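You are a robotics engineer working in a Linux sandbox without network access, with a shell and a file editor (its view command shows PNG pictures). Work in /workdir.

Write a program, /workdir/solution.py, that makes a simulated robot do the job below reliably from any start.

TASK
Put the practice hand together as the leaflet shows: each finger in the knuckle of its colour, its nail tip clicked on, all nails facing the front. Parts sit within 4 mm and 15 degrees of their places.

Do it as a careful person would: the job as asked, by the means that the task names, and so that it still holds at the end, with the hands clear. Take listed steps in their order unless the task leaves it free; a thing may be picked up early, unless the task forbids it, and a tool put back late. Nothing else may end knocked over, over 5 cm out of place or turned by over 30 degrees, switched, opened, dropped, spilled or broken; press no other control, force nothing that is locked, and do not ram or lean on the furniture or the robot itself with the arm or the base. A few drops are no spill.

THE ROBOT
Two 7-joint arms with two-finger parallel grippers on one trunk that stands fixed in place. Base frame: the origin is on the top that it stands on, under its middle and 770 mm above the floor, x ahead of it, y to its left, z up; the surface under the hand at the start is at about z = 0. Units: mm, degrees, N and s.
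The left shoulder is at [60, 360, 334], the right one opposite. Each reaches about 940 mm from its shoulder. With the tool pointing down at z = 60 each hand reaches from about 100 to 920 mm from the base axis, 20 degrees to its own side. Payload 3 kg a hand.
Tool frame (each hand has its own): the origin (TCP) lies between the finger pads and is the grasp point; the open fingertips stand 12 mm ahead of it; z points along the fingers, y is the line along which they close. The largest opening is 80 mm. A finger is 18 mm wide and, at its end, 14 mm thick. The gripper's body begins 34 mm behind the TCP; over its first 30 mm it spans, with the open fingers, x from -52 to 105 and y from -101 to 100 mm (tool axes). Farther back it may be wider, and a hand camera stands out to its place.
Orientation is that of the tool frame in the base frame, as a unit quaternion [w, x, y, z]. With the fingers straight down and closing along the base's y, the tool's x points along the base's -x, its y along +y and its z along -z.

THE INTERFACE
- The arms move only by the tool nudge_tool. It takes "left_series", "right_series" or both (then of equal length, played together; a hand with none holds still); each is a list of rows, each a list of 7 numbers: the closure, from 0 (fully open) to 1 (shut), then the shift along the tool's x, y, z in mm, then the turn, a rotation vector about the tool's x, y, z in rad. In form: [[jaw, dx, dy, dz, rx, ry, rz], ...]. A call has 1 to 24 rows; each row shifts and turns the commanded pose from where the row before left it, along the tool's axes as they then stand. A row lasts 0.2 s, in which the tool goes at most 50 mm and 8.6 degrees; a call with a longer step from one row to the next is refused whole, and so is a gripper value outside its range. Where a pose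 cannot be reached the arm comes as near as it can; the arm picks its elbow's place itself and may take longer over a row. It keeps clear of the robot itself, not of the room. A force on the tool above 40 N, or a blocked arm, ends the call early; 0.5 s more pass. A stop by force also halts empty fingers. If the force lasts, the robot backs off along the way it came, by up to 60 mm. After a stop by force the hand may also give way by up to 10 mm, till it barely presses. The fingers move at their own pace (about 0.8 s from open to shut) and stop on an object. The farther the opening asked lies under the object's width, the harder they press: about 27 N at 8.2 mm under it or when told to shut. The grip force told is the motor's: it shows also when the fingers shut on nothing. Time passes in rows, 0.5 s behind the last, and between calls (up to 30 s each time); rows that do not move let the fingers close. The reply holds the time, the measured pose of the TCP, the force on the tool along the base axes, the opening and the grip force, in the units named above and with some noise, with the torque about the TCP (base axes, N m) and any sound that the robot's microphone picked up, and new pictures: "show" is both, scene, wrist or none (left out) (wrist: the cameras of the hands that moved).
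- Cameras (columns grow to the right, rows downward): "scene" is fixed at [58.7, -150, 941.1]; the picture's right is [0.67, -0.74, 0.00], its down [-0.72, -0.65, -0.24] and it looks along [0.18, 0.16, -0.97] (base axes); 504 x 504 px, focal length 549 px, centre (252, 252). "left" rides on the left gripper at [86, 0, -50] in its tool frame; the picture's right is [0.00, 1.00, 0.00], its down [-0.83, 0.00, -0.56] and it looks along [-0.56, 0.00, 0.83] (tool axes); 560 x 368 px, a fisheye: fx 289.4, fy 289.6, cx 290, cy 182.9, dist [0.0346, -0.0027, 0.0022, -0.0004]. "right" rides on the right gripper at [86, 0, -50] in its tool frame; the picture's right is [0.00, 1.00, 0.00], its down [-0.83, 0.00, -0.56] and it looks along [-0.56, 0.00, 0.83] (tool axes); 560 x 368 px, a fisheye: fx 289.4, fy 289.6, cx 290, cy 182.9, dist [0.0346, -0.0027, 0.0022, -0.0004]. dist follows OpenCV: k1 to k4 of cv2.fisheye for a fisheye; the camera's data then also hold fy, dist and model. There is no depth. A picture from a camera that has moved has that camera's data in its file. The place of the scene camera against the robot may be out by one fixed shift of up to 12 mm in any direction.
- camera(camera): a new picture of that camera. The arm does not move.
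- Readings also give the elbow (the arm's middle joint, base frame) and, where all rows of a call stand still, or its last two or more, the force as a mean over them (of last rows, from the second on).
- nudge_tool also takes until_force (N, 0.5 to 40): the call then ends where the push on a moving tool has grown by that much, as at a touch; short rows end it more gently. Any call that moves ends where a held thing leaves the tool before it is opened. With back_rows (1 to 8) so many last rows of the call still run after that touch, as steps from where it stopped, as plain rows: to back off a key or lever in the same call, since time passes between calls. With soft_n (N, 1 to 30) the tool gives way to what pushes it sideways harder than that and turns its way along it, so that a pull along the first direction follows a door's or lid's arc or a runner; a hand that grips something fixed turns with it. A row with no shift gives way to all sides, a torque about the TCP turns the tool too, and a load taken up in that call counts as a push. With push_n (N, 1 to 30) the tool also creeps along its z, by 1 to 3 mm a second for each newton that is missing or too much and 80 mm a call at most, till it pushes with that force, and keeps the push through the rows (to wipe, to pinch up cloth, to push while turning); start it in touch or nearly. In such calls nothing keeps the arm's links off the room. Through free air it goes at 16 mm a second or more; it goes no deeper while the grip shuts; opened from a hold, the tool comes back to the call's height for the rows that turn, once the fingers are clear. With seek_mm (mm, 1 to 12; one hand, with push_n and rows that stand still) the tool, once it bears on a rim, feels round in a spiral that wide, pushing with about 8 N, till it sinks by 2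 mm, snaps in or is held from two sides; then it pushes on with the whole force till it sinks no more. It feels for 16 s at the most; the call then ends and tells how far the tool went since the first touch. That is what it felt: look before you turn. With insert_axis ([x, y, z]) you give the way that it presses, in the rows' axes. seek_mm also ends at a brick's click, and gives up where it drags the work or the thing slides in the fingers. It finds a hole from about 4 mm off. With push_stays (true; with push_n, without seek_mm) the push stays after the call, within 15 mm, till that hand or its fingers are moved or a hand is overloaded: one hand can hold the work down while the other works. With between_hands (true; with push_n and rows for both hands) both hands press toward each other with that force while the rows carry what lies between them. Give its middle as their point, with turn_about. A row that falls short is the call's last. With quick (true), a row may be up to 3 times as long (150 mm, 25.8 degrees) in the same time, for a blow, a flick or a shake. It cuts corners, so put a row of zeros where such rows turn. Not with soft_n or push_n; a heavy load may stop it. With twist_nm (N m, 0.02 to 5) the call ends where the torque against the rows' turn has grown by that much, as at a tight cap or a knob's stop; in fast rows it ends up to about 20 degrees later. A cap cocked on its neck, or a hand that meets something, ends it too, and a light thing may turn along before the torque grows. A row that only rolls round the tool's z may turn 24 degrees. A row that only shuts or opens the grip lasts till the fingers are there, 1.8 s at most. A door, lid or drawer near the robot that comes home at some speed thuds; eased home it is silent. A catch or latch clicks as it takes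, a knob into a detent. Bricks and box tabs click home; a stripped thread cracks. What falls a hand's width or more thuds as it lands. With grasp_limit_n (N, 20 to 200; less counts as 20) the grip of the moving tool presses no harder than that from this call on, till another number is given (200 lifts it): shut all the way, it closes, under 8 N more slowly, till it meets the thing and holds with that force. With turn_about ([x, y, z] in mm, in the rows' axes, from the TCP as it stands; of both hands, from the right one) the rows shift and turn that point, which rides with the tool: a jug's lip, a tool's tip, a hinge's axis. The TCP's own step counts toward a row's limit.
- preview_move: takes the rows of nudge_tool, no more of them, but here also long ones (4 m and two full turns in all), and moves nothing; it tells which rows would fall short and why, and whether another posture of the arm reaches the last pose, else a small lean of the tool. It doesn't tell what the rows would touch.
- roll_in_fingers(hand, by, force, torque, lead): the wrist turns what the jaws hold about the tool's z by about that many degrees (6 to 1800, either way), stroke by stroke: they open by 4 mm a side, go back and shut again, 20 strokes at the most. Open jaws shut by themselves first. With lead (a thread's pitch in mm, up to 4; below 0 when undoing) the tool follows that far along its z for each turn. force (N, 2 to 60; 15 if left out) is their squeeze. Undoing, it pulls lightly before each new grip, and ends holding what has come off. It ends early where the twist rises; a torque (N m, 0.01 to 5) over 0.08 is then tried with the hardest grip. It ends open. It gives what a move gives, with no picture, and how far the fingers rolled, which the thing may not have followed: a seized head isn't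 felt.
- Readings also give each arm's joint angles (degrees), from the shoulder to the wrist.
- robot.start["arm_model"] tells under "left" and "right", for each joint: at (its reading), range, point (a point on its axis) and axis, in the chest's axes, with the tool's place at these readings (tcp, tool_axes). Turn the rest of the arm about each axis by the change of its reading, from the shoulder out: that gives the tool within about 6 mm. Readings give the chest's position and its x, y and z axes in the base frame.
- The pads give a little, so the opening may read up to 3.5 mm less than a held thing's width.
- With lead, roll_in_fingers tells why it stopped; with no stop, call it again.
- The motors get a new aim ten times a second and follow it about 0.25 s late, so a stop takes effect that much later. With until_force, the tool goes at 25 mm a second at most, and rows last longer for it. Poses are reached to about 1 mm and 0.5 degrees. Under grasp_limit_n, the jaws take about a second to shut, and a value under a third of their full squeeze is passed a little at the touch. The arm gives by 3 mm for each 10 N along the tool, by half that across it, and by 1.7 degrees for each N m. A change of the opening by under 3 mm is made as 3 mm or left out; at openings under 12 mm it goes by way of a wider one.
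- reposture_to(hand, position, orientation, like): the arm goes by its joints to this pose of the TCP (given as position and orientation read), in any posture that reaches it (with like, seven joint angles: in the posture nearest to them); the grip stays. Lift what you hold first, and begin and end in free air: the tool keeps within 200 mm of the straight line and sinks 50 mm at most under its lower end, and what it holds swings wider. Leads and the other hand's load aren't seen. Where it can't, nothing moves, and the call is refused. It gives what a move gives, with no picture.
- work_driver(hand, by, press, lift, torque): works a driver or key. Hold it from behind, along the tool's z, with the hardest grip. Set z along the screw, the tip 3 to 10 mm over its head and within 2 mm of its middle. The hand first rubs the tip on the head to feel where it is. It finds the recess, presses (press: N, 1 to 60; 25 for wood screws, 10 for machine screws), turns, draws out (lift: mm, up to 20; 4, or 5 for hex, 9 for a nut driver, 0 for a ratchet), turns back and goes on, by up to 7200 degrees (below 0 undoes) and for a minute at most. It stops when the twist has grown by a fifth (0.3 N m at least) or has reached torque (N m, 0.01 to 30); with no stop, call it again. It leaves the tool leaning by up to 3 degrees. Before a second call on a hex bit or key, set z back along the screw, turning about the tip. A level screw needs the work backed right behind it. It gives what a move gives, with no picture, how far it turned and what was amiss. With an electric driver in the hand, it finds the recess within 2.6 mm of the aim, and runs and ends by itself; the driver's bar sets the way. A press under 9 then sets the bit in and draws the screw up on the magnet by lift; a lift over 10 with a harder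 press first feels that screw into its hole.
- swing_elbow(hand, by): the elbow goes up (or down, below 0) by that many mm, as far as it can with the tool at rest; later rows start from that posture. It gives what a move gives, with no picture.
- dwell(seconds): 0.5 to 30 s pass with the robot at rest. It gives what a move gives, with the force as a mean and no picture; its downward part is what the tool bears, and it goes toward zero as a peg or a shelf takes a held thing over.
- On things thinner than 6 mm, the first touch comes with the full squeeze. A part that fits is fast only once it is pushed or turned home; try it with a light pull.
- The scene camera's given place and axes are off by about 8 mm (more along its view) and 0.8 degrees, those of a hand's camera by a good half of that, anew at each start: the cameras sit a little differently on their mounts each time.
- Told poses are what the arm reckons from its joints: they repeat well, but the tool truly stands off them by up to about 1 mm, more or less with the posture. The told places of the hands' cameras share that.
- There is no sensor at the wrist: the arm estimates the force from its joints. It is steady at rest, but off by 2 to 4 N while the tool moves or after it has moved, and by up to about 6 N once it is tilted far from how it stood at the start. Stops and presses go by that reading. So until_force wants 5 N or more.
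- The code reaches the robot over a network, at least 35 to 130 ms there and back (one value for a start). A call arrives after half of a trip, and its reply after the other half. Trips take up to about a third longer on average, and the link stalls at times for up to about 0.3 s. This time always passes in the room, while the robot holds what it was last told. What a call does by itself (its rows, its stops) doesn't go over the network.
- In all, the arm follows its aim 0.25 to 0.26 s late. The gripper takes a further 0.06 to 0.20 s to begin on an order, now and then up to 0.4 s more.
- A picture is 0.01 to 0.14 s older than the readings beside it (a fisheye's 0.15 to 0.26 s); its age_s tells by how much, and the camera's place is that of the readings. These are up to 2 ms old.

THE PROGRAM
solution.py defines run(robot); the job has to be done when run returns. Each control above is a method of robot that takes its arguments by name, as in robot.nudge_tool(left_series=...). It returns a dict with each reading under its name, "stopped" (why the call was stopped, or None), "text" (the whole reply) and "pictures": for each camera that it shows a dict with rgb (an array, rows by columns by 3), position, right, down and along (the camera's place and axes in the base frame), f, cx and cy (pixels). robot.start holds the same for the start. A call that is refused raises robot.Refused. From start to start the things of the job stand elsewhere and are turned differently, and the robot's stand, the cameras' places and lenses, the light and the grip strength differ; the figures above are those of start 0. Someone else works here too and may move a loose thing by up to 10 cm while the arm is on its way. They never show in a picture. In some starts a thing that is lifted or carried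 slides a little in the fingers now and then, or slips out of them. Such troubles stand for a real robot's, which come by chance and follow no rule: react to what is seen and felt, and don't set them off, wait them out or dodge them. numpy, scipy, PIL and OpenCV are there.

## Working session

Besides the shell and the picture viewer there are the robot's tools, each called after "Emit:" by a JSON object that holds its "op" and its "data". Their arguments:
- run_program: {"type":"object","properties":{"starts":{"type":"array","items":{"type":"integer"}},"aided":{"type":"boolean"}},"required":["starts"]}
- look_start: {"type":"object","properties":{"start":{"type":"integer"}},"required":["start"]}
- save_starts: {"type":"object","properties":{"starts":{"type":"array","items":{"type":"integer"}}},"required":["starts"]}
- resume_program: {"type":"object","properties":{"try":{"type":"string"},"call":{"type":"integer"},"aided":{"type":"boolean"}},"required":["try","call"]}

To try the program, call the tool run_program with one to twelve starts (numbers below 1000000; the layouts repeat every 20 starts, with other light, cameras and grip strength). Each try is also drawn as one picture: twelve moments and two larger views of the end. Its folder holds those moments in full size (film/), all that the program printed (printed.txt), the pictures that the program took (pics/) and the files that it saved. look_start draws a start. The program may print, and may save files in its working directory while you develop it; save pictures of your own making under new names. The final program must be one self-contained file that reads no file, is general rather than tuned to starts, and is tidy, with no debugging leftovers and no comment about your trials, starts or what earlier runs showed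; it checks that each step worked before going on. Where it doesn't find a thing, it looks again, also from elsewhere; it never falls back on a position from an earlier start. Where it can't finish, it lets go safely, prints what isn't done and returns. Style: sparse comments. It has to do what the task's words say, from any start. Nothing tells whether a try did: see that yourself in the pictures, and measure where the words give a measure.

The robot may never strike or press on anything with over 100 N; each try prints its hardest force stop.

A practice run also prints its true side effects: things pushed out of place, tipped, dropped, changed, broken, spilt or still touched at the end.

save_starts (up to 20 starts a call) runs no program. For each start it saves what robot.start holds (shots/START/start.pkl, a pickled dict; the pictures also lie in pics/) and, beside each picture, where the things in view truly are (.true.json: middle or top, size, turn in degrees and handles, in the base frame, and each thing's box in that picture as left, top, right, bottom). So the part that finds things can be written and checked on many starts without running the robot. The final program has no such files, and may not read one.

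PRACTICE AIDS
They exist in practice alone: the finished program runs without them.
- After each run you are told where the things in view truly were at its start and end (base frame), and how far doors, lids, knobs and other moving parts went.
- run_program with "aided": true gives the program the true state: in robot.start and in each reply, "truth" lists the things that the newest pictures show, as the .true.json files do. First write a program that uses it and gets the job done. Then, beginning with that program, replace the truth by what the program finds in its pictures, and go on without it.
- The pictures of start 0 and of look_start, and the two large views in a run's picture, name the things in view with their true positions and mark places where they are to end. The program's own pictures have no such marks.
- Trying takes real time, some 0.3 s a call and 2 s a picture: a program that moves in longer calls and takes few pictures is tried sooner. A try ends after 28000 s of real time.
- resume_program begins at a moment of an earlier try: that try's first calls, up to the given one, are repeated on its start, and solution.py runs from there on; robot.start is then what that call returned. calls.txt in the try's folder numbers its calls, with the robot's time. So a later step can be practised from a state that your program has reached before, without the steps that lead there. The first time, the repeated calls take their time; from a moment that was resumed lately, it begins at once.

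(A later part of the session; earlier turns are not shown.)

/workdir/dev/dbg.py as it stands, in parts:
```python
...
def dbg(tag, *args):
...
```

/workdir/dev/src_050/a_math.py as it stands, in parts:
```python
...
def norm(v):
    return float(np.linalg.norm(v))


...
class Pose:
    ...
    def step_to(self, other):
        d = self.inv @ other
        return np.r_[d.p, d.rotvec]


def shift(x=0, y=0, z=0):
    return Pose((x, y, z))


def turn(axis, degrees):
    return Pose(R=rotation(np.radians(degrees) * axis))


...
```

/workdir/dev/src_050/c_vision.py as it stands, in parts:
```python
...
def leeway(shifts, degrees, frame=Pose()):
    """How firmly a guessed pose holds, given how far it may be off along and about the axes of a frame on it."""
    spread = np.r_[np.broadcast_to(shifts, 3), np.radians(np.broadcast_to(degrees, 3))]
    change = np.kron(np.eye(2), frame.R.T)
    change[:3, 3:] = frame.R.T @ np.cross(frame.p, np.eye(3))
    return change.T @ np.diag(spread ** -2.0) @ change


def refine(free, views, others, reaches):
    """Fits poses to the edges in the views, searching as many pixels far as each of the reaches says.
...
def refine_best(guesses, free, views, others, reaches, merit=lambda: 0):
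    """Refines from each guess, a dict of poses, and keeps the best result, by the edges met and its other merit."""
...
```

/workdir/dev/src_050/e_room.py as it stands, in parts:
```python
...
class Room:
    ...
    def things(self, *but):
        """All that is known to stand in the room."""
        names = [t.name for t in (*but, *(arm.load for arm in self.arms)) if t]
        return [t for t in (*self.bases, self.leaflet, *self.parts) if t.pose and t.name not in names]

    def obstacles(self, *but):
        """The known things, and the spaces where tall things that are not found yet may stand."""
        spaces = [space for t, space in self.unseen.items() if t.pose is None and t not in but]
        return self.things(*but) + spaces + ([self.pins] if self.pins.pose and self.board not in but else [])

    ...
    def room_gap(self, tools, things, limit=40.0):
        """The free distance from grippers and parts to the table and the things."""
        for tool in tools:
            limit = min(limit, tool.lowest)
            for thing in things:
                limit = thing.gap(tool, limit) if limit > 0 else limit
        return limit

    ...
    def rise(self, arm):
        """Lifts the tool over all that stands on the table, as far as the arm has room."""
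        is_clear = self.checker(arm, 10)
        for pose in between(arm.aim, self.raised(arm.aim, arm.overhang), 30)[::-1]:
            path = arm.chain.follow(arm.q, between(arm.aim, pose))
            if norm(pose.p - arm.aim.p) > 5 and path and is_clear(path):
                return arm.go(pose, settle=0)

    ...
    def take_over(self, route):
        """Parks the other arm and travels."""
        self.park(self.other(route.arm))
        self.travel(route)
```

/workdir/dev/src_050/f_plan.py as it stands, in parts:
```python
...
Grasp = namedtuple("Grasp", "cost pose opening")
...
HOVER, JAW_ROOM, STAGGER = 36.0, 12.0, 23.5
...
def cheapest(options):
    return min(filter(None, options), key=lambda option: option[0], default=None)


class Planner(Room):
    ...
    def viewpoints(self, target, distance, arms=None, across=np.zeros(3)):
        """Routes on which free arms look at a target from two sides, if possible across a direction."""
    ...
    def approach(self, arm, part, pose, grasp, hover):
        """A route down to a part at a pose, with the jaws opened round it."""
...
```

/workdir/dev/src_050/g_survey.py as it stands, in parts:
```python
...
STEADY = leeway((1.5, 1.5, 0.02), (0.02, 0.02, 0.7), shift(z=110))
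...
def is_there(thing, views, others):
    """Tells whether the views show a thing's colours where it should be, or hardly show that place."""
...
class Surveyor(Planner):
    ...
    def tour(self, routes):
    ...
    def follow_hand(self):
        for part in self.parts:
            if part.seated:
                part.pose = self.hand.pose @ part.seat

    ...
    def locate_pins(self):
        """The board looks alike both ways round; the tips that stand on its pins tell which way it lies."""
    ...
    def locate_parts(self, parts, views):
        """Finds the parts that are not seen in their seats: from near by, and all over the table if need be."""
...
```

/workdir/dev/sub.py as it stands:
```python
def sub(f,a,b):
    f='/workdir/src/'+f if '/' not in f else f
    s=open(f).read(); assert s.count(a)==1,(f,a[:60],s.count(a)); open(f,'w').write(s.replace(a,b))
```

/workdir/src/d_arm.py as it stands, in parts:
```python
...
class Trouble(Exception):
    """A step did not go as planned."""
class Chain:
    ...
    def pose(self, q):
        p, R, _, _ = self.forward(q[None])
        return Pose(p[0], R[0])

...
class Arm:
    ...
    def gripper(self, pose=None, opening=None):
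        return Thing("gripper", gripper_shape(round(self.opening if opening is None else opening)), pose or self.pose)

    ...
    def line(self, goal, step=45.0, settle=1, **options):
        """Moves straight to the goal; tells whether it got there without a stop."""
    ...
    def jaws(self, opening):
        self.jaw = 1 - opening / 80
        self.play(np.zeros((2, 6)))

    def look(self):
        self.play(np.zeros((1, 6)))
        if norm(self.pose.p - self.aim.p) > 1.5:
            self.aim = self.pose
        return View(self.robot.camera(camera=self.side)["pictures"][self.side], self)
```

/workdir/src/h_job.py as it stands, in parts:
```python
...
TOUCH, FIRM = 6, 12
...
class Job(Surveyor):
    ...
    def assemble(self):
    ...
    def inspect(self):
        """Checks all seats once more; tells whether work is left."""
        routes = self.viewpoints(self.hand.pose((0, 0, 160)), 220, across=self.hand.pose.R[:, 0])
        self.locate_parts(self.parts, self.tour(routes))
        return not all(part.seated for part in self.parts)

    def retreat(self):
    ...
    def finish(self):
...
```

```bash
cd /workdir; cat src/f_plan.py
```

```text
# Planning: where to look from, how to take hold and where to hand over.

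Grasp = namedtuple("Grasp", "cost pose opening")
Pick = namedtuple("Pick", "cost route grasp")
Handover = namedtuple("Handover", "cost giving taking grasp")
HOVER, JAW_ROOM, STAGGER = 36.0, 12.0, 23.5
PUSH_LEANS = (0, 15, -15, 30, -30, 45, -45)


def axial_grasps(part, height):
    """Grasps that take a part from its top, closing about front to back. The camera should see a tip's nail."""
    def grasp(side, skew, lean):
        cost = ((skew - 24) / 30) ** 2 if part.is_tip else (skew / 40) ** 2
        cost += 0.04 * abs(fan) * (side * fan < 0) + abs(lean) / 10
        pose = shift(z=height) @ turn(Z, 90 + side * (90 - skew)) @ DOWN @ turn(Y, side * lean)
        return Grasp(cost, pose, 2 * part.radius + JAW_ROOM)

    fan = part.digit.fan
    leans = (0, 15 * np.sign(fan)) if abs(fan) > 20 else (0,)
    return sorted(itertools.starmap(grasp, itertools.product((-1, 1), (0, 18, -18, 36, -36), leans)),
                  key=lambda grasp: grasp.cost)


def from_above(part, height, opening, skew, lean, roll=0, aside=0):
    """A tool pose on a lying part; unskewed, it closes across the part with the camera toward its foot."""
    down = -part.pose.R[2]
    across = unit(np.cross(Z, down))
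    pose = Pose(height * Z + aside * across, np.c_[np.cross(across, down), across, down])
    pose = pose @ turn(Z, skew) @ turn(Y, lean) @ turn(X, roll)
    fingertips = pose(box((-9.5, 9.5), (-opening / 2 - 14.5, opening / 2 + 14.5), (11.5,)))
    lift = ((fingertips @ down).max() - (part.shape.corners @ down).max() + 2) / (pose.R[:, 2] @ down)
    return backed(pose, max(0, lift)) if lift < 9 else None


def cross_grasps(part):
    """Grasps on a lying part that leave its top free for the other gripper."""
    opening = 2 * part.radius + JAW_ROOM
    ways = [(0, -12, 0), (0, 0, 0.3), (0, -22, 0.3), (180, 12, 0.3), (180, 22, 0.5)]
    grasps = [Grasp(cost + abs(roll) / 15, from_above(part, part.top_hold - STAGGER - abs(lean) / 10, opening,
                                                      skew, lean, roll), opening)
              for skew, lean, cost in ways for roll in (0, 6, -6)]
    return [grasp for grasp in grasps if grasp.pose]


def moving_grasps(part):
    """Grasps that only serve to move a part: from any side, leaning, askew, or by the ends of a short one."""
    if part.standing:
        return [Grasp(abs(lean) / 30, shift(z=part.deep_hold) @ turn(Z, yaw) @ DOWN @ turn(Y, lean),
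                      2 * part.radius + JAW_ROOM) for yaw in range(0, 360, 30) for lean in (0, 15, -15, 30, -30)]
    ways = [(skew, part.length / 2 + off * (part.length / 2 + 3), 0, 2 * part.radius + JAW_ROOM + 0.5 * abs(skew),
             abs(skew) / 30 + abs(off)) for skew in (0, 15, -15, 30, -30) for off in (0, -0.6, 0.6, -1, 1)]
    span, toward_nail = np.ptp(part.shape.corners[:, 2]), 4 * part.pose.R[2, 0] * part.is_tip
    for skew, aside in itertools.product((0, 10, -10), (0, 4, -4)):
        off_pads = abs(aside - toward_nail) + span / 2 * abs(np.radians(skew))
        if span < 74 and off_pads < 5.5 + 2 * part.is_tip:
            ways.append((90 + skew, part.shape.centre[2], aside, min(80, span + JAW_ROOM), 0.5 + off_pads / 5))
    grasps = [Grasp(cost + abs(lean) / 30, from_above(part, height, opening, skew + flip, lean, aside=aside), opening)
              for skew, height, aside, opening, cost in ways for flip in (0, 180) for lean in range(-32, 33, 8)]
    return sorted((grasp for grasp in grasps if grasp.pose), key=lambda grasp: grasp.cost)


def cheapest(options):
    return min(filter(None, options), key=lambda option: option[0], default=None)


class Planner(Room):
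    def hidden(self, eye, points, things):
        """The share of the points that things hide from an eye."""
        rays, distance = unit(points - eye), np.linalg.norm(points - eye, axis=1)
        hits = [piece.hit(t.pose.inv(eye), rays @ t.pose.R) for t in things for piece in t.shape.pieces]
        return np.mean(np.min(hits + [distance], axis=0) < distance - 2)

    def viewpoints(self, target, distance, arms=None, across=np.zeros(3)):
        """Routes on which free arms look at a target from two sides, if possible across a direction."""
        options = []
        for arm, yaw in itertools.product([arm for arm in arms or self.arms if not arm.load], range(0, 360, 30)):
            for farther, pitch in ((0, 15), (0, 0), (30, 15), (30, 0), (60, 0)):
                axes = turn(Z, yaw) @ DOWN @ turn(Y, pitch)
                pose = Pose(target - axes(arm.camera.pose((0, 0, distance + farther))), axes.R)
                if self.room_gap(arm.tools(pose), self.obstacles(), 30) >= 30:
                    route = self.route(arm, [pose])
                    if route:
                        hidden = self.hidden(pose(arm.camera.pose.p), target + SIDES[::9] * 8, self.things(*self.parts))
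                        cost = route.cost + 2 * hidden + 3 * (pose.R[:, 0] @ across) ** 2 + farther / 20 + self.whim()
                        options.append((cost, yaw, route))
                        break
        chosen = []
        for _, yaw, route in sorted(options, key=lambda option: option[0]):
            if len(chosen) < 2 and all(abs((yaw - other + 180) % 360 - 180) > 80 for other, _ in chosen):
                chosen.append((yaw, route))
        return sorted((route for _, route in chosen), key=lambda route: (route.arm.side, route.q[6]))

    def approach(self, arm, part, pose, grasp, hover):
        """A route down to a part at a pose, with the jaws opened round it."""
        def gap(poses):
            return self.room_gap([arm.gripper(p, grasp.opening) for p in poses], self.obstacles(part), 8)

        tool = pose @ grasp.pose
        low, below = backed(tool, hover), grasp.pose.inv(part.shape.corners)[:, 2].max()
        tightest = gap([tool, backed(tool, hover / 2), low])
        if tightest < 0.5 or not self.route(arm, [low, tool]):
            return None
        entries = [self.raised(low, below), self.raised(low, below, -tool.R[:, 2]), Pose(low.p + 50 * Z, low.R),
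                   backed(low, 40)]
        for cost, high in zip((0, 0, 0.6, 1), entries):
            route = gap(between(low, high)) > min(7, tightest) and self.route(arm, [high, low, tool])
            if route:
                return route._replace(cost=route.cost + cost + (8 - tightest) / 8 + self.whim())

    def picks(self, part, grasps):
        """Yields the ways to pick up a part with these grasps, cheapest first."""
        found = []
        for grasp in sorted(grasps, key=lambda grasp: grasp.cost):
            while found and found[0].cost < grasp.cost + 1:
                yield found.pop(0)
            routes = [self.approach(arm, part, part.pose, grasp, HOVER) for arm in self.arms]
            found += [Pick(route.cost + grasp.cost, route, grasp) for route in routes if route]
            found.sort(key=lambda pick: pick.cost)
        yield from found

    def place_route(self, arm, part, grasp):
        seat = self.hand.pose @ part.seat
        route = self.approach(arm, part, seat, grasp, part.travel + 20)
        if route:
            mouth = seat(lathe([(1 + TOP_PEG * part.is_tip, 6)], 8))
            eye = (seat @ shift(z=part.travel + 5) @ grasp.pose)(arm.camera.pose.p)
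            return route._replace(cost=route.cost + 3 * self.hidden(eye, mouth, self.things(part)))

    def plan(self, part):
        return self.plan_standing(part) if part.standing else self.plan_lying(part)

    def plan_standing(self, part):
        """The best pick after which the same arm can put a standing part in."""
        best = None
        for pick in self.picks(part, axial_grasps(part, part.deep_hold)):
            place = (not best or pick.cost < best.cost) and self.place_route(pick.route.arm, part, pick.grasp)
            if place:
                best = cheapest([best, pick._replace(cost=pick.cost + place.cost)])
        return best

    def plan_lying(self, part):
        """The best pick of a lying part after which the other arm can take it over."""
        def first(arm):
            for pick in [pick for pick in picks if pick.route.arm is arm][:4]:
                handover = self.plan_handover(arm, part, pick.grasp.pose.inv)
                if handover:
                    return pick._replace(cost=pick.cost + handover.cost)

        picks = list(self.picks(part, cross_grasps(part)))
        return cheapest(map(first, self.arms))

    def plan_handover(self, giver, part, hold):
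        """Where the other arm takes a part by its top out of the giver's grasp."""
        taker, holding = self.other(giver), giver.gripper(hold.inv, 2 * part.radius)
        grasps = []
        for grasp in axial_grasps(part, part.top_hold):
            gap = min(holding.gap(taker.gripper(backed(grasp.pose, d), grasp.opening), 3) for d in (0, 20))
            place = gap > 0.8 and self.place_route(taker, part, grasp)
            if place:
                grasps.append(grasp._replace(cost=grasp.cost + place.cost + (3 - gap) / 3))
        grasps.sort(key=lambda grasp: grasp.cost)
        side, back = np.sign(giver.chain.shoulder[1]), -hold.inv.R[:, 2]
        giver_up = turn(Z, -90 - np.degrees(np.arctan2(back[1], back[0])))
        meetings = [(abs(slant - 45) / 40 + abs(heading) / 50 + abs(spin) / 50 + abs(x - 400) / 200 + z / 300 - 0.9,
                     shift(x, 0, z) @ turn(Z, 90 * (1 + side) + heading) @ turn(X, -slant) @ turn(Z, spin) @ giver_up)
                    for slant in (45, 25, 65) for heading in (0, 35, -35) for spin in (0, 35, -35)
                    for x in (330, 400, 470) for z in (270, 330)]
        best = None
        for cost, place in sorted(meetings, key=lambda meeting: meeting[0]):
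            if not grasps or best and best.cost < cost + grasps[0].cost + 1:
                break
            tool = place @ hold.inv
            if self.room_gap([giver.gripper(tool, 40), part.at(place)], self.obstacles(part), 25) < 25:
                continue
            giving = self.route(giver, [backed(tool, 50), tool])
            for grasp in grasps[:4] if giving else []:
                tool = place @ grasp.pose
                if self.room_gap([taker.gripper(tool, 40)], self.obstacles(part), 25) >= 25:
                    taking = self.route(taker, [backed(tool, 90), backed(tool, HOVER), tool], giving.last_q)
                    if taking and self.arm_gap(giver, giving.q, taking.last_q) > 0:
                        total = cost + grasp.cost + giving.cost + taking.cost + self.whim()
                        best = cheapest([best, Handover(total, giving, taking, grasp)])
        return best

    def clearings(self, arm, part, grasp):
        """Routes on which an arm can set a part down in the open: upright if held by its top, else lying."""
        def drop(pose):
            return max(0, part.at(pose).lowest - arm.gripper(pose @ grasp.pose, grasp.opening).lowest + 1)

        held = DOWN @ grasp.pose.inv
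        level = Z if held.R[2, 2] > 0.8 else unit(held.R[:, 2] * (1, 1, 0))
        held = Pose(R=Rotation.align_vectors([level], [held.R[:, 2]])[0].as_matrix()) @ held
        pose = min((turn(level, roll) @ held for roll in sorted(range(-32, 33, 8), key=abs)), key=drop)
        pose = shift(*-pose(part.shape.centre)[:2], 0.5 + drop(pose) - part.at(pose).lowest) @ pose
        grid = np.array([(x, y, 10) for x in range(260, 480, 30) for y in range(-330, 331, 30)], float)
        room = np.min([t.shape.tree.query(t.pose.inv(grid))[0] - 60 * (t in (self.hand, self.leaflet))
                       for t in self.things(part)], axis=0)
        for spot in grid[np.argsort(-np.minimum(room, 70) + np.abs(grid[:, 1]) / 50)[:12]]:
            for heading in self.random.permutation(range(0, 360, 45)):
                route = self.approach(arm, part, shift(*spot[:2]) @ turn(Z, heading) @ pose, grasp, HOVER)
                if route:
                    yield route

    def plan_shove(self, part):
        """A route on which shut jaws push a lying part to where it can be gripped, or else into more room."""
        axis, fallbacks = unit(part.pose.R[:, 2] * (1, 1, 0)), []
        edges = min(self.bases, key=part.gap).pose.R[:, :2].T
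        ways = [*(turn(Z, side)(axis) for side in range(0, 360, 45)), *edges, *-edges]
        ways.sort(key=lambda way: 2 * abs(way @ axis * np.cross(way, axis)[2]) - way @ axis / 2 + self.whim())
        for way in ways:
            for distance in (20, 40, 70, 100, 130):
                passed = [part.at(shift(*d * way[:2], 1.5) @ part.pose) for d in range(10, distance + 1, 10)]
                route = self.room_gap(passed, self.obstacles(part), 1) > -1 and self.push_route(part, way, distance)
                if not route:
                    break
                end = part.at(shift(z=-self.clearance(passed[-1])) @ passed[-1].pose)
                if next(self.picks(end, moving_grasps(end)), None):
                    return route
                room = min(norm(end.centre - self.hand.pose.p), end.centre[0], 500 - end.centre[0])
                fallbacks.append((self.whim() - room / 20, route))
        return fallbacks and cheapest(fallbacks)[1]

    def push_route(self, part, way, distance):
        """A route that pushes a part some distance one way: low, or sideways from over the edge of a base."""
        corners, across = part.pose(part.shape.corners), np.cross(Z, way)
        heights = [self.floor(part.centre) + 2]
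        if abs(way @ part.pose.R[:, 2]) < 0.8:
            heights += [z for z in (13.5, 15.5) if heights[0] < z < corners[:, 2].max() - 2]
        for height, yaw, lean, quarter in itertools.product(heights, (0, 30, -30), PUSH_LEANS, range(4)):
            axes = Pose(R=np.c_[way, across, Z]) @ turn(Z, 90 * quarter + yaw) @ DOWN @ turn(Y, lean)
            fingertips = axes(box((-9.5, 9.5), (-14.5, 14.5), (-8.5, 11.5)))
            behind = (way * ((corners @ way).min() - (fingertips @ way).max() - 4)
                      + across * (across @ (part.centre - axes(11.5 * Z))) + Z * (height - fingertips[:, 2].min()))
            for aside in (0, 4, -4, 8, -8):
                start, end = (Pose(behind + aside * across + d * way, axes.R) for d in (0, distance + 4))
                grippers = [self.arms[0].gripper(p, 0) for p in (start, *between(start, end, 15), backed(end, HOVER))]
                if self.room_gap(grippers, self.obstacles(part), 1) > 0.5:
                    downs = [self.approach(arm, part, start, Grasp(0, Pose(), 0), HOVER) for arm in self.arms]
                    route = cheapest(self.route(down.arm, [*down.poses, end, backed(end, HOVER)])
                                     for down in downs if down)
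                    if route:
                        return route
                    break
```

```bash
cd /workdir; cat src/g_survey.py; grep -n "^def \|^class \|    def " src/c_vision.py src/c_zsearch.py src/e_room.py src/a_math.py; sed -n '/^def leeway/,/^def refine_best/p' src/c_vision.py
```

```text
# Finding out where everything is.

OVERVIEWS = [[(320, 0), (290, 230), (290, -230)], [(400, 130), (400, -130), (240, 0)], [(330, 330), (330, -330)]]
SWEEPS = [*([(x, y) for y in range(-360, 361, 180)] for x in (290, 430, 170)),
          [(x, y) for y in (540, -540) for x in (230, 450)], [(520, 0), (560, 330), (560, -330)]]
MOUNTED = leeway(4, 0.6)
SLIDING = leeway((8, 8, 0.3), (0.1, 0.1, 5))
STEADY = leeway((1.5, 1.5, 0.02), (0.02, 0.02, 0.7), shift(z=110))
WOBBLING = leeway((0.8, 0.8, 0.4), (2, 2, 3), shift(z=-ROOT_PEG / 2))


def is_there(thing, views, others):
    """Tells whether the views show a thing's colours where it should be, or hardly show that place."""
    tests, poses = [(DARK, 100, 0.4)], [thing.pose]
    if isinstance(thing, Part):
        tests = [(SKIN, 100, 0.28), (thing.digit.colour, 20, 0.25)]
        poses = [thing.pose @ spot for spot in around(2)] if thing.is_tip else poses
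    hits, areas = coverage(thing.shape, *stacked(poses), [Sight(view, others) for view in views])
    dbg('shares', thing.name, *[((hits[:, label] + trust) / (areas[:, label] + trust)).max() for label, trust, _ in tests])
    passed = [hits[:, label] + trust > least * (areas[:, label] + trust) for label, trust, least in tests]
    return np.all(passed, axis=0).any()


def close_views(point, views):
    """The views that show a point from near by, nearest first."""
    def shows(view):
        pixel = view.project(point)
        return (np.abs(pixel - view.camera.size / 2) < view.camera.size / 2 - 35).all()

    near = [view for view in views if norm(view.eye.p - point) < 270 and shows(view)]
    return sorted(near, key=lambda view: norm(view.eye.p - point))


class Surveyor(Planner):
    surveyed = False

    def enough(self, met):
        """The share of edges that a fit has to meet: as given at first, less after setbacks."""
        return max(0.33, met - 0.04 * self.setbacks)

    def tour(self, routes):
        views = []
        for route in sorted(routes, key=lambda route: route.arm.side):
            try:
                self.take_over(route)
                views.append(route.arm.look())
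            except Trouble as trouble:
                print(trouble)
        return views

    def look_at(self, targets, distance):
        return self.tour([route for target in targets for route in self.viewpoints(np.array(target), distance)])

    def follow_hand(self):
        for part in self.parts:
            if part.seated:
                part.pose = self.hand.pose @ part.seat

    def survey(self):
        """Finds all things anew; while a part is held, only the large ones."""
        self.park_both()
        self.hand.pose = self.leaflet.pose = None
        views = []
        for places in OVERVIEWS:
            views += self.look_at([(x, y, 0) for x, y in places], 410)
            if self.locate_bases(views):
                break
        else:
            raise Trouble("the hand, the block and the board are not all to be seen")
        free_handed = not any(arm.load for arm in self.arms)
        routes = [route for arm in self.arms for route in self.viewpoints(self.hand.pose((0, 0, 130)), 210, [arm])]
        if free_handed:
            routes += self.viewpoints(self.block.pose((0, 0, 45)), 200)
            routes += self.viewpoints(self.board.pose((0, 0, 25)), 200)
        near = self.tour(routes)
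        if not all(is_there(base, near, self.things(base)) for base in self.bases):
            raise Trouble("something was moved while looking")
        views += near
        self.calibrate(views)
        if free_handed:
            self.locate_parts(self.parts, views)
        self.locate_pins()
        self.surveyed = True
        dbg('survey', self, views)

    def locate_bases(self, views):
        poses = find_bases(self.bases, views)
        dbg('bases', list(poses))
        if len(poses) < len(self.bases):
            return False
        hand, block, board = self.bases
        for base in self.bases:
            base.pose = poses[base.name]
        cameras = {view.camera: MOUNTED for view in views}
        refine_best([{}, {block: board.pose, board: block.pose}], {block: SLIDING, board: SLIDING, **cameras},
                    views, [], (12, 8, 4, 2))
        either_way = polished(hand, *stacked([hand.pose, hand.pose @ turn(Z, 180)]),
                              [Sight(view, []) for view in views], (4, 4, 0, 4, 0))
        dbg('either way', [match.score for match in either_way])
        hand.pose = max(either_way, key=lambda match: match.score).thing.pose
        _met = refine({**dict.fromkeys(self.bases, SLIDING), **cameras}, views, [], (6, 4, 3, 2))
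        dbg('bases met', _met)
        self.follow_hand()
        self.leaflet.pose = find_leaflet(self.leaflet, views, self.things(self.leaflet)).get(self.leaflet.name)
        return True

    def calibrate(self, views):
        """Fits the cameras' places on the grippers together with the bases."""
        free = {**dict.fromkeys(self.bases, SLIDING), **{view.camera: MOUNTED for view in views}}
        others = self.things(*self.bases)
        refine(free, views, others, (10, 6, 4))
        _met = refine({**free, **dict.fromkeys(views, leeway(0.3, 0.06))}, views, others, (3, 2, 2))
        dbg('calibrated', _met, [arm.camera.told.step_to(arm.camera.pose) * (1, 1, 1, 57, 57, 57) for arm in self.arms])
        self.follow_hand()

    def locate_pins(self):
        """The board looks alike both ways round; the tips that stand on its pins tell which way it lies."""
        feet = [tip.pose.p for tip in self.tips if tip.pose and tip.standing]
        for pose in (self.board.pose, self.board.pose @ turn(Z, 180)):
            as_before = self.pins.pose and (self.pins.pose.inv @ pose).angle < 45
            if as_before or feet and cKDTree(feet).query(pose(PINS))[0].min() < 4:
                self.pins.pose = pose
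                return

    def locate_parts(self, parts, views):
        """Finds the parts that are not seen in their seats: from near by, and all over the table if need be."""
        missing = [part for part in parts
                   if not (part.seated and is_there(part, close_views(part.centre, views), self.things(part)))]
        decoys, visited, sweeps = list(self.columns), [], iter(SWEEPS)
        while missing:
            poses = find_parts(missing, views, self.things(*missing) + decoys, self.bases)
            for part in missing:
                part.pose = poses.get(part.name)
            found, targets = [part for part in missing if part.pose], []
            for part in found:
                met = self.confirm(part, views)
                doubtful = met < 0.55 or len(close_views(part.centre, views)) < 2
                if doubtful and all(norm(part.centre - other) > 30 for other in visited):
                    targets.append(part.centre)
                elif met < self.enough(0.45):
                    decoys.append(part.at(poses[part.name]))
                else:
                    part.seated = False
                    missing.remove(part)
            dbg('parts', len(found), len(missing), len(targets))
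            if found:
                visited += targets
                views += self.look_at(targets, 190)
            elif places := next(sweeps, None):
                views += self.look_at([(x, y, 0) for x, y in places], 270)
            else:
                break
        for part in missing:
            if not part.seated:
                part.pose = self.hand.pose @ part.seat @ shift(z=7 * part.is_tip)
                if self.confirm(part, views) < 0.55:
                    part.pose = None
        self.follow_hand()

    def fit_resting(self, part, views):
        """Fits a part that stands upright, leans or lies."""
        floor = self.floor(part.centre) + 0.4
        foot = min((floor, floor + ROOT_PEG * (not part.is_tip)), key=lambda z: abs(z - part.pose.p[2]))
        if tilt(part.pose, Pose()) < 5 and abs(foot - part.pose.p[2]) < 4:
            part.pose = spun_like(shift(*part.pose(part.length * Z)[:2], foot), part.pose)
            return self.fit_part(part, leeway((3, 3, 0.1), (0.15, 0.15, 15)), views)
        if part.standing:
            return self.fit_part(part, leeway((3, 3, 1), (0.7, 0.7, 15)), views)
        up = unit(part.pose.R[2] * (1, 1, 0))
        middle = Pose(part.length / 2 * Z, np.c_[np.cross(up, Z), up, Z])
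        return self.fit_part(part, leeway((3, 1, 3), (1.5, 8, 20), middle), views)

    def confirm(self, part, views):
        met = self.fit_resting(part, close_views(part.centre, views)[:3])
        if -3 < self.clearance(part) < 0 and not part.standing:
            part.pose = shift(z=-self.clearance(part)) @ part.pose
        dbg('confirm', part.name, met, part.centre.round())
        return met

    def fit_part(self, part, spread, views):
        """Fits a part that is roughly known; tells the share of its edges that were met."""
        others = self.things(part)
        if part.is_tip:
            refine({part: spread}, views, others, (6, 4))
            sights = [Sight(view, others) for view in views]
            guesses = [{part: part.pose @ turn(Z, spin)} for spin in {0, nail_spin(part, sights)}]
            return refine_best(guesses, {part: spread}, views, others, (4, 3, 2), lambda: colour_fit(part, sights))
        slant = tilt(part.pose, Pose())
        pieces = 1 if slant < 5 else 2  # an upright finger's ring lies in shade
        body, rest = part.portion(0, pieces), part.portion(pieces, 4)
        for reach in (6, 3, 2):
            refine({body: spread}, views, [*others, rest.at(body.pose)], [reach])
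        pegs = part.portion(2, 4 if slant > 72 else 3).at(body.pose)
        part.pose = read_turn(pegs, views, [*others, body], range(0, 360, 20))
        return refine({part: spread + leeway((1, 1, 0.5), (0.5, 0.5, 8))}, views, others, (2, 1.5))

    def fit_seat(self, part, views):
        """Fits the socket or finger that receives a part; tells the share of edges met and the pose of the seat."""
        known = self.hand.pose
        whole = refine({self.hand: STEADY}, views, self.things(self.hand), (6, 4, 3, 2))
        dbg('base', self.hand, views[-1:], whole, known.step_to(self.hand.pose) * (1, 1, 1, 57, 57, 57))
        places, number = (known, self.hand.pose), DIGITS.index(part.digit)
        if part.is_tip:
            mate, mount = self.fingers[number].at(None), knuckle(part.digit)
            spread, others, reaches = WOBBLING, self.things(mate), (6, 4, 3, 2)
        else:
            mate, mount = self.hand.portion(3 + 3 * number, 6 + 3 * number), Pose()
            spread, reaches = leeway((1, 1, 0.02), 0.02, part.seat), (3, 2, 1.5)
            others = [self.hand.portion(0, 3), *self.things(self.hand)]
        near = refine_best([{mate: place @ mount} for place in places], {mate: spread}, views, others, reaches)
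        found = mate.pose @ mount.inv
        root = knuckle(part.digit).p
        self.hand.pose = min(places, key=lambda place: norm(place(root) - found(root)))
        self.follow_hand()
        dbg('socket', near, self.hand.pose is known, (self.hand.pose @ part.seat).step_to(found @ part.seat) * (1, 1, 1, 57, 57, 57))
        return (whole + near) / 2, found @ part.seat
src/c_vision.py:27:def chances():
src/c_vision.py:39:def picture_axes(picture):
src/c_vision.py:43:class Camera:
src/c_vision.py:46:    def __init__(self, picture, tool):
src/c_vision.py:54:    def bent(self, angle):
src/c_vision.py:57:    def pixels(self, x, y, z):
src/c_vision.py:62:    def cells(self, rgb):
src/c_vision.py:76:    def rays(self, pixels):
src/c_vision.py:83:class View:
src/c_vision.py:86:    def __init__(self, picture, arm):
src/c_vision.py:94:    def eye(self):
src/c_vision.py:97:    def project(self, points):
src/c_vision.py:100:    def rays(self, pixels):
src/c_vision.py:103:    def cast(self, pieces, pixels):
src/c_vision.py:115:    def in_the_way(self, thing, others):
src/c_vision.py:129:    def outline(self, thing, others):
src/c_vision.py:140:        def regions(pixels):
src/c_vision.py:167:    def slopes(self, pixels, normals, reach):
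src/c_vision.py:176:    def edges(self, pixels, normals, reach):
src/c_vision.py:186:def leeway(shifts, degrees, frame=Pose()):
src/c_vision.py:194:def refine(free, views, others, reaches):
src/c_vision.py:234:def refine_best(guesses, free, views, others, reaches, merit=lambda: 0):
src/c_vision.py:248:def read_turn(pegs, views, others, spins, doubt=0.0):
src/c_zsearch.py:12:class Sight:
src/c_zsearch.py:15:    def __init__(self, view, things, sought=None):
src/c_zsearch.py:22:    def read(self, x, y, z):
src/c_zsearch.py:29:def coverage(shape, R, p, sights, stride=1):
src/c_zsearch.py:43:def agreement(shape, R, p, sights, stride=1):
src/c_zsearch.py:51:def stacked(poses):
src/c_zsearch.py:55:def colour_fit(part, sights):
src/c_zsearch.py:60:def nail_spin(tip, sights):
src/c_zsearch.py:66:def polished(thing, R, p, sights, jitter):
src/c_zsearch.py:82:def search(thing, groups, sights, jitter, keep):
src/c_zsearch.py:96:def spots(sights, labels, height, size):
src/c_zsearch.py:110:def around(radius):
src/c_zsearch.py:114:def stances(part, in_block):
src/c_zsearch.py:124:def assign(matches):
src/c_zsearch.py:126:    def within(a, b):
src/c_zsearch.py:136:def find_bases(things, views):
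src/c_zsearch.py:144:def find_leaflet(leaflet, views, others):
src/c_zsearch.py:155:def find_parts(parts, views, others, bases):
src/c_zsearch.py:157:    def gap(thing, points, height):
src/e_room.py:12:def joint_steps(a, b, size):
src/e_room.py:16:class Room:
src/e_room.py:17:    def __init__(self, robot):
src/e_room.py:36:    def other(self, arm):
src/e_room.py:39:    def whim(self):
src/e_room.py:43:    def things(self, *but):
src/e_room.py:48:    def obstacles(self, *but):
src/e_room.py:53:    def floor(self, point):
src/e_room.py:58:    def clearance(self, part):
src/e_room.py:61:    def room_gap(self, tools, things, limit=40.0):
src/e_room.py:69:    def arm_gap(self, arm, q, other_q):
src/e_room.py:90:    def route(self, arm, poses, other_q=REST):
src/e_room.py:106:    def raised(self, pose, below, way=Z):
src/e_room.py:112:    def checker(self, arm, margin, *ends):
src/e_room.py:114:        def gaps(q):
src/e_room.py:123:    def travel(self, route):
src/e_room.py:137:    def rise(self, arm):
src/e_room.py:145:    def joint_path(self, arm, goal):
src/e_room.py:147:        def joined(a, b):
src/e_room.py:150:        def shortened(way):
src/e_room.py:154:        def length(way):
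src/e_room.py:167:    def detours(self, arm, goal, joined):
src/e_room.py:185:    def park(self, arm):
src/e_room.py:189:    def park_both(self):
src/e_room.py:196:    def take_over(self, route):
src/a_math.py:15:def unit(v):
src/a_math.py:20:def norm(v):
src/a_math.py:24:def rotation(vector):
src/a_math.py:28:def turns(axis, angles):
src/a_math.py:33:class Pose:
src/a_math.py:36:    def __init__(self, p=(0, 0, 0), R=np.eye(3)):
src/a_math.py:39:    def __matmul__(self, other):
src/a_math.py:42:    def __call__(self, points):
src/a_math.py:46:    def inv(self):
src/a_math.py:50:    def rotvec(self):
src/a_math.py:54:    def angle(self):
src/a_math.py:57:    def nudged(self, step):
src/a_math.py:60:    def step_to(self, other):
src/a_math.py:65:def shift(x=0, y=0, z=0):
src/a_math.py:69:def turn(axis, degrees):
src/a_math.py:73:def spin_to(pose, model):
src/a_math.py:79:def tilt(a, b):
src/a_math.py:84:def spun_like(pose, model):
def leeway(shifts, degrees, frame=Pose()):
    """How firmly a guessed pose holds, given how far it may be off along and about the axes of a frame on it."""
    spread = np.r_[np.broadcast_to(shifts, 3), np.radians(np.broadcast_to(degrees, 3))]
    change = np.kron(np.eye(2), frame.R.T)
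    change[:3, 3:] = frame.R.T @ np.cross(frame.p, np.eye(3))
    return change.T @ np.diag(spread ** -2.0) @ change


def refine(free, views, others, reaches):
    """Fits poses to the edges in the views, searching as many pixels far as each of the reaches says.

    `free` maps things, cameras and views to their leeway. Returns the share of the edges that were met.
    """
    things = [item for item in free if isinstance(item, Thing)]
    anchors = [getattr(item, "told", item.pose) for item in free]
    firmness = block_diag(*free.values())
    met = 0.0
    for reach in reaches:
        rows, offsets, weights = [], [], []
        for view, thing in itertools.product(views, things):
            outline = view.outline(thing, [t for t in (*things, *others) if t is not thing])
            if outline is None:
                continue
            points = thing.pose(outline.points)
            slope = np.stack([((view.project(points + 0.2 * axis) - view.project(points - 0.2 * axis))
                               * outline.normals).sum(1) / 0.4 for axis in (X, Y, Z)], 1)
            moved = {thing: (1, thing.pose), view.camera: (-1, view.eye), view: (-1, view.pose)}
            row = np.zeros((len(points), len(free), 6))
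            for i, item in enumerate(free):
                if item in moved:
                    sign, frame = moved[item]
                    row[:, i] = sign * np.c_[slope @ frame.R, np.cross(points - frame.p, slope) @ frame.R]
            offset, weight = view.edges(outline.pixels, outline.normals, reach)
            rows.append(row.reshape(len(points), -1)), offsets.append(offset), weights.append(weight)
        if not rows:
            return 0.0
        rows, offsets, weights = map(np.concatenate, (rows, offsets, weights))
        pull = firmness @ np.concatenate([item.pose.step_to(anchor) for item, anchor in zip(free, anchors)])
        step = np.zeros(rows.shape[1])
        for scale in np.geomspace(reach, max(reach / 5, 0.6), 6):
            weighted = rows.T * (weights / 4 / (1 + ((offsets - rows @ step) / scale) ** 2) ** 2)
            step = np.linalg.solve(weighted @ rows + firmness, weighted @ offsets + pull)
        for item, change in zip(free, step.reshape(-1, 6)):
            item.pose = item.pose.nudged(change)
        met = np.mean((weights > 0) * np.exp(-(offsets - rows @ step) ** 2))
    return met


def refine_best(guesses, free, views, others, reaches, merit=lambda: 0):
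```

```bash
cd /workdir/dev; cp -r ../src src_056; cat sub.py; sed -n 40,58p ../src/e_room.py; sed -n 86,143p ../src/e_room.py; sed -n 183,205p ../src/e_room.py; sed -n 234,247p ../src/c_vision.py; for s in 160 161 162 163 164 165 166 167 168 169 170 171; do grep "seated#" ../runs/055_start$s/log.txt | tail -1 | cut -c1-60; done; tail -22 ../runs/055_start161/log.txt | cut -c1-120; tail -22 ../runs/055_start161/calls.txt | cut -c1-100
```

```text
def sub(f,a,b):
    f='/workdir/src/'+f if '/' not in f else f
    s=open(f).read(); assert s.count(a)==1,(f,a[:60],s.count(a)); open(f,'w').write(s.replace(a,b))
        """A random cost that grows with the setbacks, so that a plan that failed is not chosen again and again."""
        return self.setbacks / 2 * self.random.random()

    def things(self, *but):
        """All that is known to stand in the room."""
        names = [t.name for t in (*but, *(arm.load for arm in self.arms)) if t]
        return [t for t in (*self.bases, self.leaflet, *self.parts) if t.pose and t.name not in names]

    def obstacles(self, *but):
        """The known things, and the spaces where tall things that are not found yet may stand."""
        spaces = [space for t, space in self.unseen.items() if t.pose is None and t not in but]
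        return self.things(*but) + spaces + ([self.pins] if self.pins.pose and self.board not in but else [])

    def floor(self, point):
        """The height of the table or the base under a point."""
        feet = [(base.shape.pieces[0], base.pose.inv([(*point[:2], 6)])) for base in self.bases]
        return max([0] + [foot.corners[:, 2].max() for foot, below in feet if foot.gap(below)[0] < 0])

    def clearance(self, part):
        for thing in [other.gripper(other.chain.pose(other_q), 40), *tall]:
            gaps.append((thing.shape.gap(thing.pose.inv(moving)) - radii).min())
        return min(gaps) - TOOL_ROOM

    def route(self, arm, poses, other_q=REST):
        """The best posture from which the arm can pass through the poses, given the other arm's posture."""
        way = [p for a, b in zip(poses[::-1], poses[-2::-1]) for p in between(a, b, 50, 15)]
        best = None
        for cost, q in arm.chain.postures(poses[-1])[:8]:
            if best and best.cost < cost:
                break
            gap = self.arm_gap(arm, q, other_q)
            path = arm.chain.follow(q, way) if gap > 0 else None
            if path is not None:
                gap = min([gap] + [self.arm_gap(arm, step, other_q) for step in path[::-2]])
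                cost += max(0, 1 - gap / 25) + self.whim()
                if gap > 0 and (not best or cost < best.cost):
                    best = Route(cost, arm, ([q] + path)[-1], poses, q)
        return best

    def raised(self, pose, below, way=Z):
        """The pose moved one way till the gripper, and what hangs below it, clear all that stands on the table."""
        tops = [t.pose(t.shape.corners)[:, 2].max() for t in self.obstacles(self.leaflet)]
        lowest = min(pose(gripper_shape(40).corners)[:, 2].min(), pose((0, 0, below))[2])
        return Pose(pose.p + way / way[2] * max(0, max(tops) + 30 - lowest), pose.R)

    def checker(self, arm, margin, *ends):
        """A test whether postures keep the margin, or as much of it as the arm has now and at the ends."""
        def gaps(q):
            tools = arm.tools(arm.chain.pose(q))
            return np.array([self.arm_gap(arm, q, other.q), self.room_gap(tools, things, margin) - margin])

        other = self.other(arm)
        things = self.obstacles() + other.tools(other.pose)
        least = np.min([(0, 0), *map(gaps, (arm.q, *ends))], axis=0) - 1
        return lambda postures: all((gaps(q) >= least).all() for q in postures)

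    def travel(self, route):
        """Brings the arm to the first pose of a route, in the route's posture."""
        arm, goal = route.arm, route.poses[0]
        path = arm.chain.follow(arm.q, between(arm.aim, goal, 20, 5))
        if path and np.abs(path[-1] - route.q).max() < 0.15 and self.checker(arm, 28, path[-1])(path):
            return arm.go(goal)
        self.rise(arm)
        for _ in range(4):
            way = self.joint_path(arm, route.q)
            steps = [q for a, b in zip(way, way[1:]) for q in joint_steps(a, b, 0.7)]
            if all(arm.swing(q, arm.chain.pose(q)) for q in steps[:-1]) and arm.swing(route.q, goal):
                return
        raise Trouble(f"the {arm.side} arm does not take the posture asked")

    def rise(self, arm):
        """Lifts the tool over all that stands on the table, as far as the arm has room."""
        is_clear = self.checker(arm, 10)
        for pose in between(arm.aim, self.raised(arm.aim, arm.overhang), 30)[::-1]:
            path = arm.chain.follow(arm.q, between(arm.aim, pose))
            if norm(pose.p - arm.aim.p) > 5 and path and is_clear(path):
                return arm.go(pose, settle=0)
                    yield (way + [q] + rest[::-1])[::-1 if attempt % 2 else 1]

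    def park(self, arm):
        if np.abs(arm.q - REST).max() > 0.2:
            self.travel(Route(0, arm, REST, [arm.chain.pose(REST)], REST))

    def park_both(self):
        for arm in self.arms:
            try:
                self.park(arm)
            except Trouble as trouble:
                print(trouble)

    def take_over(self, route):
        """Parks the other arm and travels."""
        self.park(self.other(route.arm))
        self.travel(route)
def refine_best(guesses, free, views, others, reaches, merit=lambda: 0):
    """Refines from each guess, a dict of poses, and keeps the best result, by the edges met and its other merit."""
    before, results = {item: item.pose for item in free}, []
    for guess in guesses:
        for item, pose in {**before, **guess}.items():
            item.pose = pose
        met = refine(free, views, others, reaches)
        results.append((met + merit(), met, {item: item.pose for item in free}))
    _, met, poses = max(results, key=lambda result: result[0])
    for item, pose in poses.items():
        item.pose = pose
    return met


c497 t768 r1200 seated#96 index nail tip
c456 t704 r1102 seated#92 thumb nail tip
c475 t725 r1065 seated#94 thumb nail tip
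c681 t1142 r1374 seated#98 middle nail tip
c661 t1062 r1404 seated#110 thumb nail tip
c707 t1130 r1431 seated#106 little nail tip
c493 t776 r1153 seated#96 little nail tip
c482 t724 r1111 seated#94 index nail tip
c559 t855 r1220 seated#99 thumb nail tip
c516 t777 r1128 seated#94 thumb nail tip
c460 t712 r1085 seated#93 ring nail tip
c453 t722 r1074 seated#93 thumb nail tip
c458 t709 r1105   swung [ 2.  0. -2. -0. -1. -0.  1.]
c458 t709 r1105   swing [  66.  -27.   -0.  155.  -14.   41. -135.] [ 31.  11. -17.  -5. -39. -14. -23.]
c459 t711 r1106   swung [-0. -0.  0. -0. -0.  0.  0.]
c461 t712 r1109   swing [ 63. -21.   0. 146.  -3.  55. -54.] [-3.  6. -0. -9. 11. 15. 81.]
c462 t715 r1111   swung [-1. -0.  1. -0.  0. -0.  0.]
c462 t715 r1111   swing [ 60. -14.  -0. 138.   8.  70.  27.] [-2.  6. -1. -9. 11. 15. 81.]
c463 t717 r1112   swung [-2. -0.  2.  0.  1. -0. -0.]
c465 t718 r1115 shares middle finger 0.74 0.53
c465 t718 r1115 shares ring finger 0.84 0.53
c465 t718 r1115 shares index finger 0.68 0.83
c465 t718 r1115 shares little finger 0.73 0.67
c465 t718 r1115 shares thumb finger 1.00 1.00
c465 t718 r1115 shares middle nail tip 0.68 0.58
c465 t718 r1115 shares ring nail tip 0.78 0.61
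c465 t718 r1115 shares index nail tip 0.63 0.94
c465 t718 r1115 shares little nail tip 0.85 0.66
c465 t718 r1115 shares thumb nail tip 0.85 0.92
c468 t722 r1118   swing [ 44. -22. -24. 120.   4.  80.  -2.] [-14.  -6. -26. -14.  -4.   5. -28.]
c469 t725 r1119   swung [-0.  0.  1. -0.  0.  0. -0.]
c469 t725 r1119   swing [ 30. -28. -50. 106.   0.  85. -30.] [-13.  -7. -26. -13.  -4.   5. -28.]
c470 t726 r1120   swung [ 1. -1. -1.  0. -1.  0.  1.]
c470 t726 r1120 end
449 695.6 s nudge_tool
450 696.4 s nudge_tool
451 699.6 s nudge_tool
452 700.6 s nudge_tool
453 701.9 s nudge_tool
454 703.3 s nudge_tool
455 704.1 s nudge_tool
456 704.2 s camera
457 706.2 s nudge_tool
458 709.1 s reposture_to
459 710.8 s reposture_to
460 711.6 s nudge_tool
461 711.7 s camera
462 714.6 s reposture_to
463 717.2 s reposture_to
464 718.0 s nudge_tool
465 718.2 s camera
466 719.3 s nudge_tool
467 720.7 s nudge_tool
468 722.5 s nudge_tool
469 724.8 s reposture_to
470 726.5 s reposture_to
```

```bash
cd /workdir/dev; cat > /tmp/p.py <<'EOF'
from sub import sub
sub('h_job.py','''        routes = self.viewpoints(self.hand.pose((0, 0, 160)), 220, across=self.hand.pose.R[:, 0])
        self.locate_parts(self.parts, self.tour(routes))
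        return not all(part.seated for part in self.parts)
''','''        views = self.tour(self.viewpoints(self.hand.pose((0, 0, 160)), 220, across=self.hand.pose.R[:, 0]))
        self.locate_parts(self.parts, views)
        if not all(part.seated for part in self.parts):
            return True
        refine({self.hand: STEADY}, views, self.things(self.hand), (4, 3, 2))
        self.follow_hand()
        dbg('inspect', self.hand, views, *['%s %.1f' % (tip.digit.name, self.droop(tip, views)) for tip in self.tips])
        return self.setbacks < 3 and any(self.straighten(tip) for tip in self.tips if self.droop(tip, views) > 2.2)

    def straighten(self, tip):
        """Pushes a finger that has tipped in its socket back past upright, and lets it down slowly."""
        route = self.plan_straightening(tip)
        if route:
            arm, (_, hover, beside, past) = route.arm, route.poses
            dbg('straighten', tip.name, arm.side, route.cost)
            self.setbacks += 1
            self.take_over(route)
            if not is_there(tip, [arm.look()], self.things(tip)):
                raise Trouble(f"the {tip.name} is not where it was")
            arm.jaws(0)
            arm.go(hover, until_force=15)
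            arm.go(beside, 5, until_force=TOUCH + 2)
            arm.line(past, 1.2, until_force=TOUCH)
            dbg('pushed', arm.pose.step_to(past)[:3], arm._force, arm.stopped)
            arm.go(beside, 0.6)
            arm.go(hover, 12)
            arm.jaws(32)
        return bool(route)
''')
open('../src/f_plan.py','a').write('''
    def plan_straightening(self, tip):
        """A route on which shut jaws come down outside a seated tip and push it a little past its place."""
        outward, routes = tip.pose @ turn(Z, 180 * (tip.digit.fan < 0)), []
        for arm, skew, flip in itertools.product(self.arms, (0, 25, -25), (0, 180)):
            touch = turn(Z, skew) @ shift(tip.radius + 9.3, 0, 22) @ turn(Z, flip) @ DOWN
            past = outward @ shift(-3) @ touch
            if self.room_gap([arm.gripper(past, 0)], self.obstacles(tip), 1) > 0.5:
                down = self.approach(arm, tip, outward @ shift(9), Grasp(0, touch, 0), HOVER)
                route = down and self.route(arm, [*down.poses, past])
                routes.append(route and route._replace(cost=down.cost + abs(skew) / 40))
        return cheapest(routes)
''')
open('../src/g_survey.py','a').write('''
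    def droop(self, tip, views):
        """How far a seated tip hangs outward of its place."""
        seen, side = tip.at(tip.pose), np.sign(tip.digit.fan)
        pivot = shift(z=-tip.digit.length - ROOT_PEG / 2)
        guesses = [{seen: tip.pose @ pivot @ turn(Y, lean) @ pivot.inv} for lean in (0, 4 * side)]
        refine_best(guesses, {seen: leeway(0.8, (2, 2, 3), pivot)}, views, self.things(tip), (4, 3, 2))
        return side * (seen.centre - tip.centre) @ tip.pose.R[:, 0]
''')
EOF
PYTHONPATH=. python3 /tmp/p.py
cat > e34.py <<'EOF'

FROM = ('055_start161', 92)


def SETUP(job):
    job.surveyed = True; job.locate_pins()
    job.rise(min(job.arms, key=lambda a: norm(a.pose.p - job.hand.pose.p)))
    job.work = lambda: (job.assemble(), job.finish())
EOF
sh build.sh dev/dbg.py dev/e34.py
```

```text
(no output)
```

Emit:
{"op": "resume_program", "data": {"try": "055_start161", "call": 456}}

```text
start 161: the program ran to its end; ended at 861 s after 76 calls; force stops 0; side effects: none; picture: runs/064_start161/film.png
truly, at the start (base frame, mm): practice hand middle [244.0, -8.0, 66.0], turned -105.0 degrees; practice thumb middle [346.0, 368.0, 10.0], turned -1.0 degrees; practice index finger middle [329.0, 174.0, 40.0], turned -112.0 degrees; practice middle finger middle [267.0, 259.0, 45.0], turned -84.0 degrees; practice ring finger middle [331.0, 229.0, 42.0], turned -67.0 degrees; practice little finger middle [265.0, 203.0, 34.0], turned -102.0 degrees; red nail tip middle [222.0, -195.0, 31.0], turned -102.0 degrees; yellow nail tip middle [288.0, -220.0, 31.0], turned -77.0 degrees; green nail tip middle [225.0, -251.0, 31.0], turned -65.0 degrees; blue nail tip middle [286.0, -165.0, 31.0], turned -95.0 degrees; purple nail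 tip middle [291.0, -275.0, 31.0], turned -73.0 degrees; practice hand leaflet middle [614.0, -90.0, 133.0], turned -93.0 degrees
truly, at the end (base frame, mm): practice hand middle [244.0, -8.0, 66.0], turned -105.0 degrees; practice thumb middle [263.0, 59.0, 98.0], turned -105.0 degrees; practice index finger middle [254.0, 29.0, 147.0], turned -106.0 degrees; practice middle finger middle [247.0, 2.0, 156.0], turned -102.0 degrees; practice ring finger middle [240.0, -24.0, 150.0], turned -102.0 degrees; practice little finger middle [233.0, -48.0, 133.0], turned -105.0 degrees; red nail tip middle [268.0, 79.0, 125.0], turned -104.0 degrees; yellow nail tip middle [255.0, 35.0, 192.0], turned -103.0 degrees; green nail tip middle [247.0, 3.0, 206.0], turned -106.0 degrees; blue nail tip middle [239.0, -28.0, 197.0], turned -104.0 degrees; purple nail tip middle [231.0, -57.0, 171.0], turned -104.0 degrees
the practice hand is complete
```

```bash
cd /workdir; grep -v "swing\|swung\|shares" $(ls -d runs/* | tail -1)/log.txt | cut -c1-200
```

```text
c9 t718 r77 inspect#0 practice hand middle 0.0 ring -0.4 index -1.0 little 4.3 thumb 3.0
c9 t718 r78 straighten little nail tip left 0.07
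c16 t734 r89 pushed [-0.27 -0.2  -0.29] [ 2.2  0.9 -1. ]
c28 t757 r105 inspect#1 practice hand middle 0.0 ring -0.2 index -1.0 little 0.3 thumb 3.3
c28 t757 r107 straighten thumb nail tip right 0.75
c35 t778 r118 pushed [-0.62  0.31  0.55] [-1.7  1.  -1.4]
c49 t804 r136 inspect#2 practice hand middle 0.0 ring -0.5 index -1.0 little 0.2 thumb 2.7
c49 t804 r137 straighten thumb nail tip right 0.98
c59 t830 r151 pushed [ 0.04  0.12 -0.59] [-1.8  1.5 -1.4]
c71 t851 r167 inspect#3 practice hand middle 0.0 ring -0.4 index -1.2 little -0.1 thumb 2.9
c76 t861 r171 end
```

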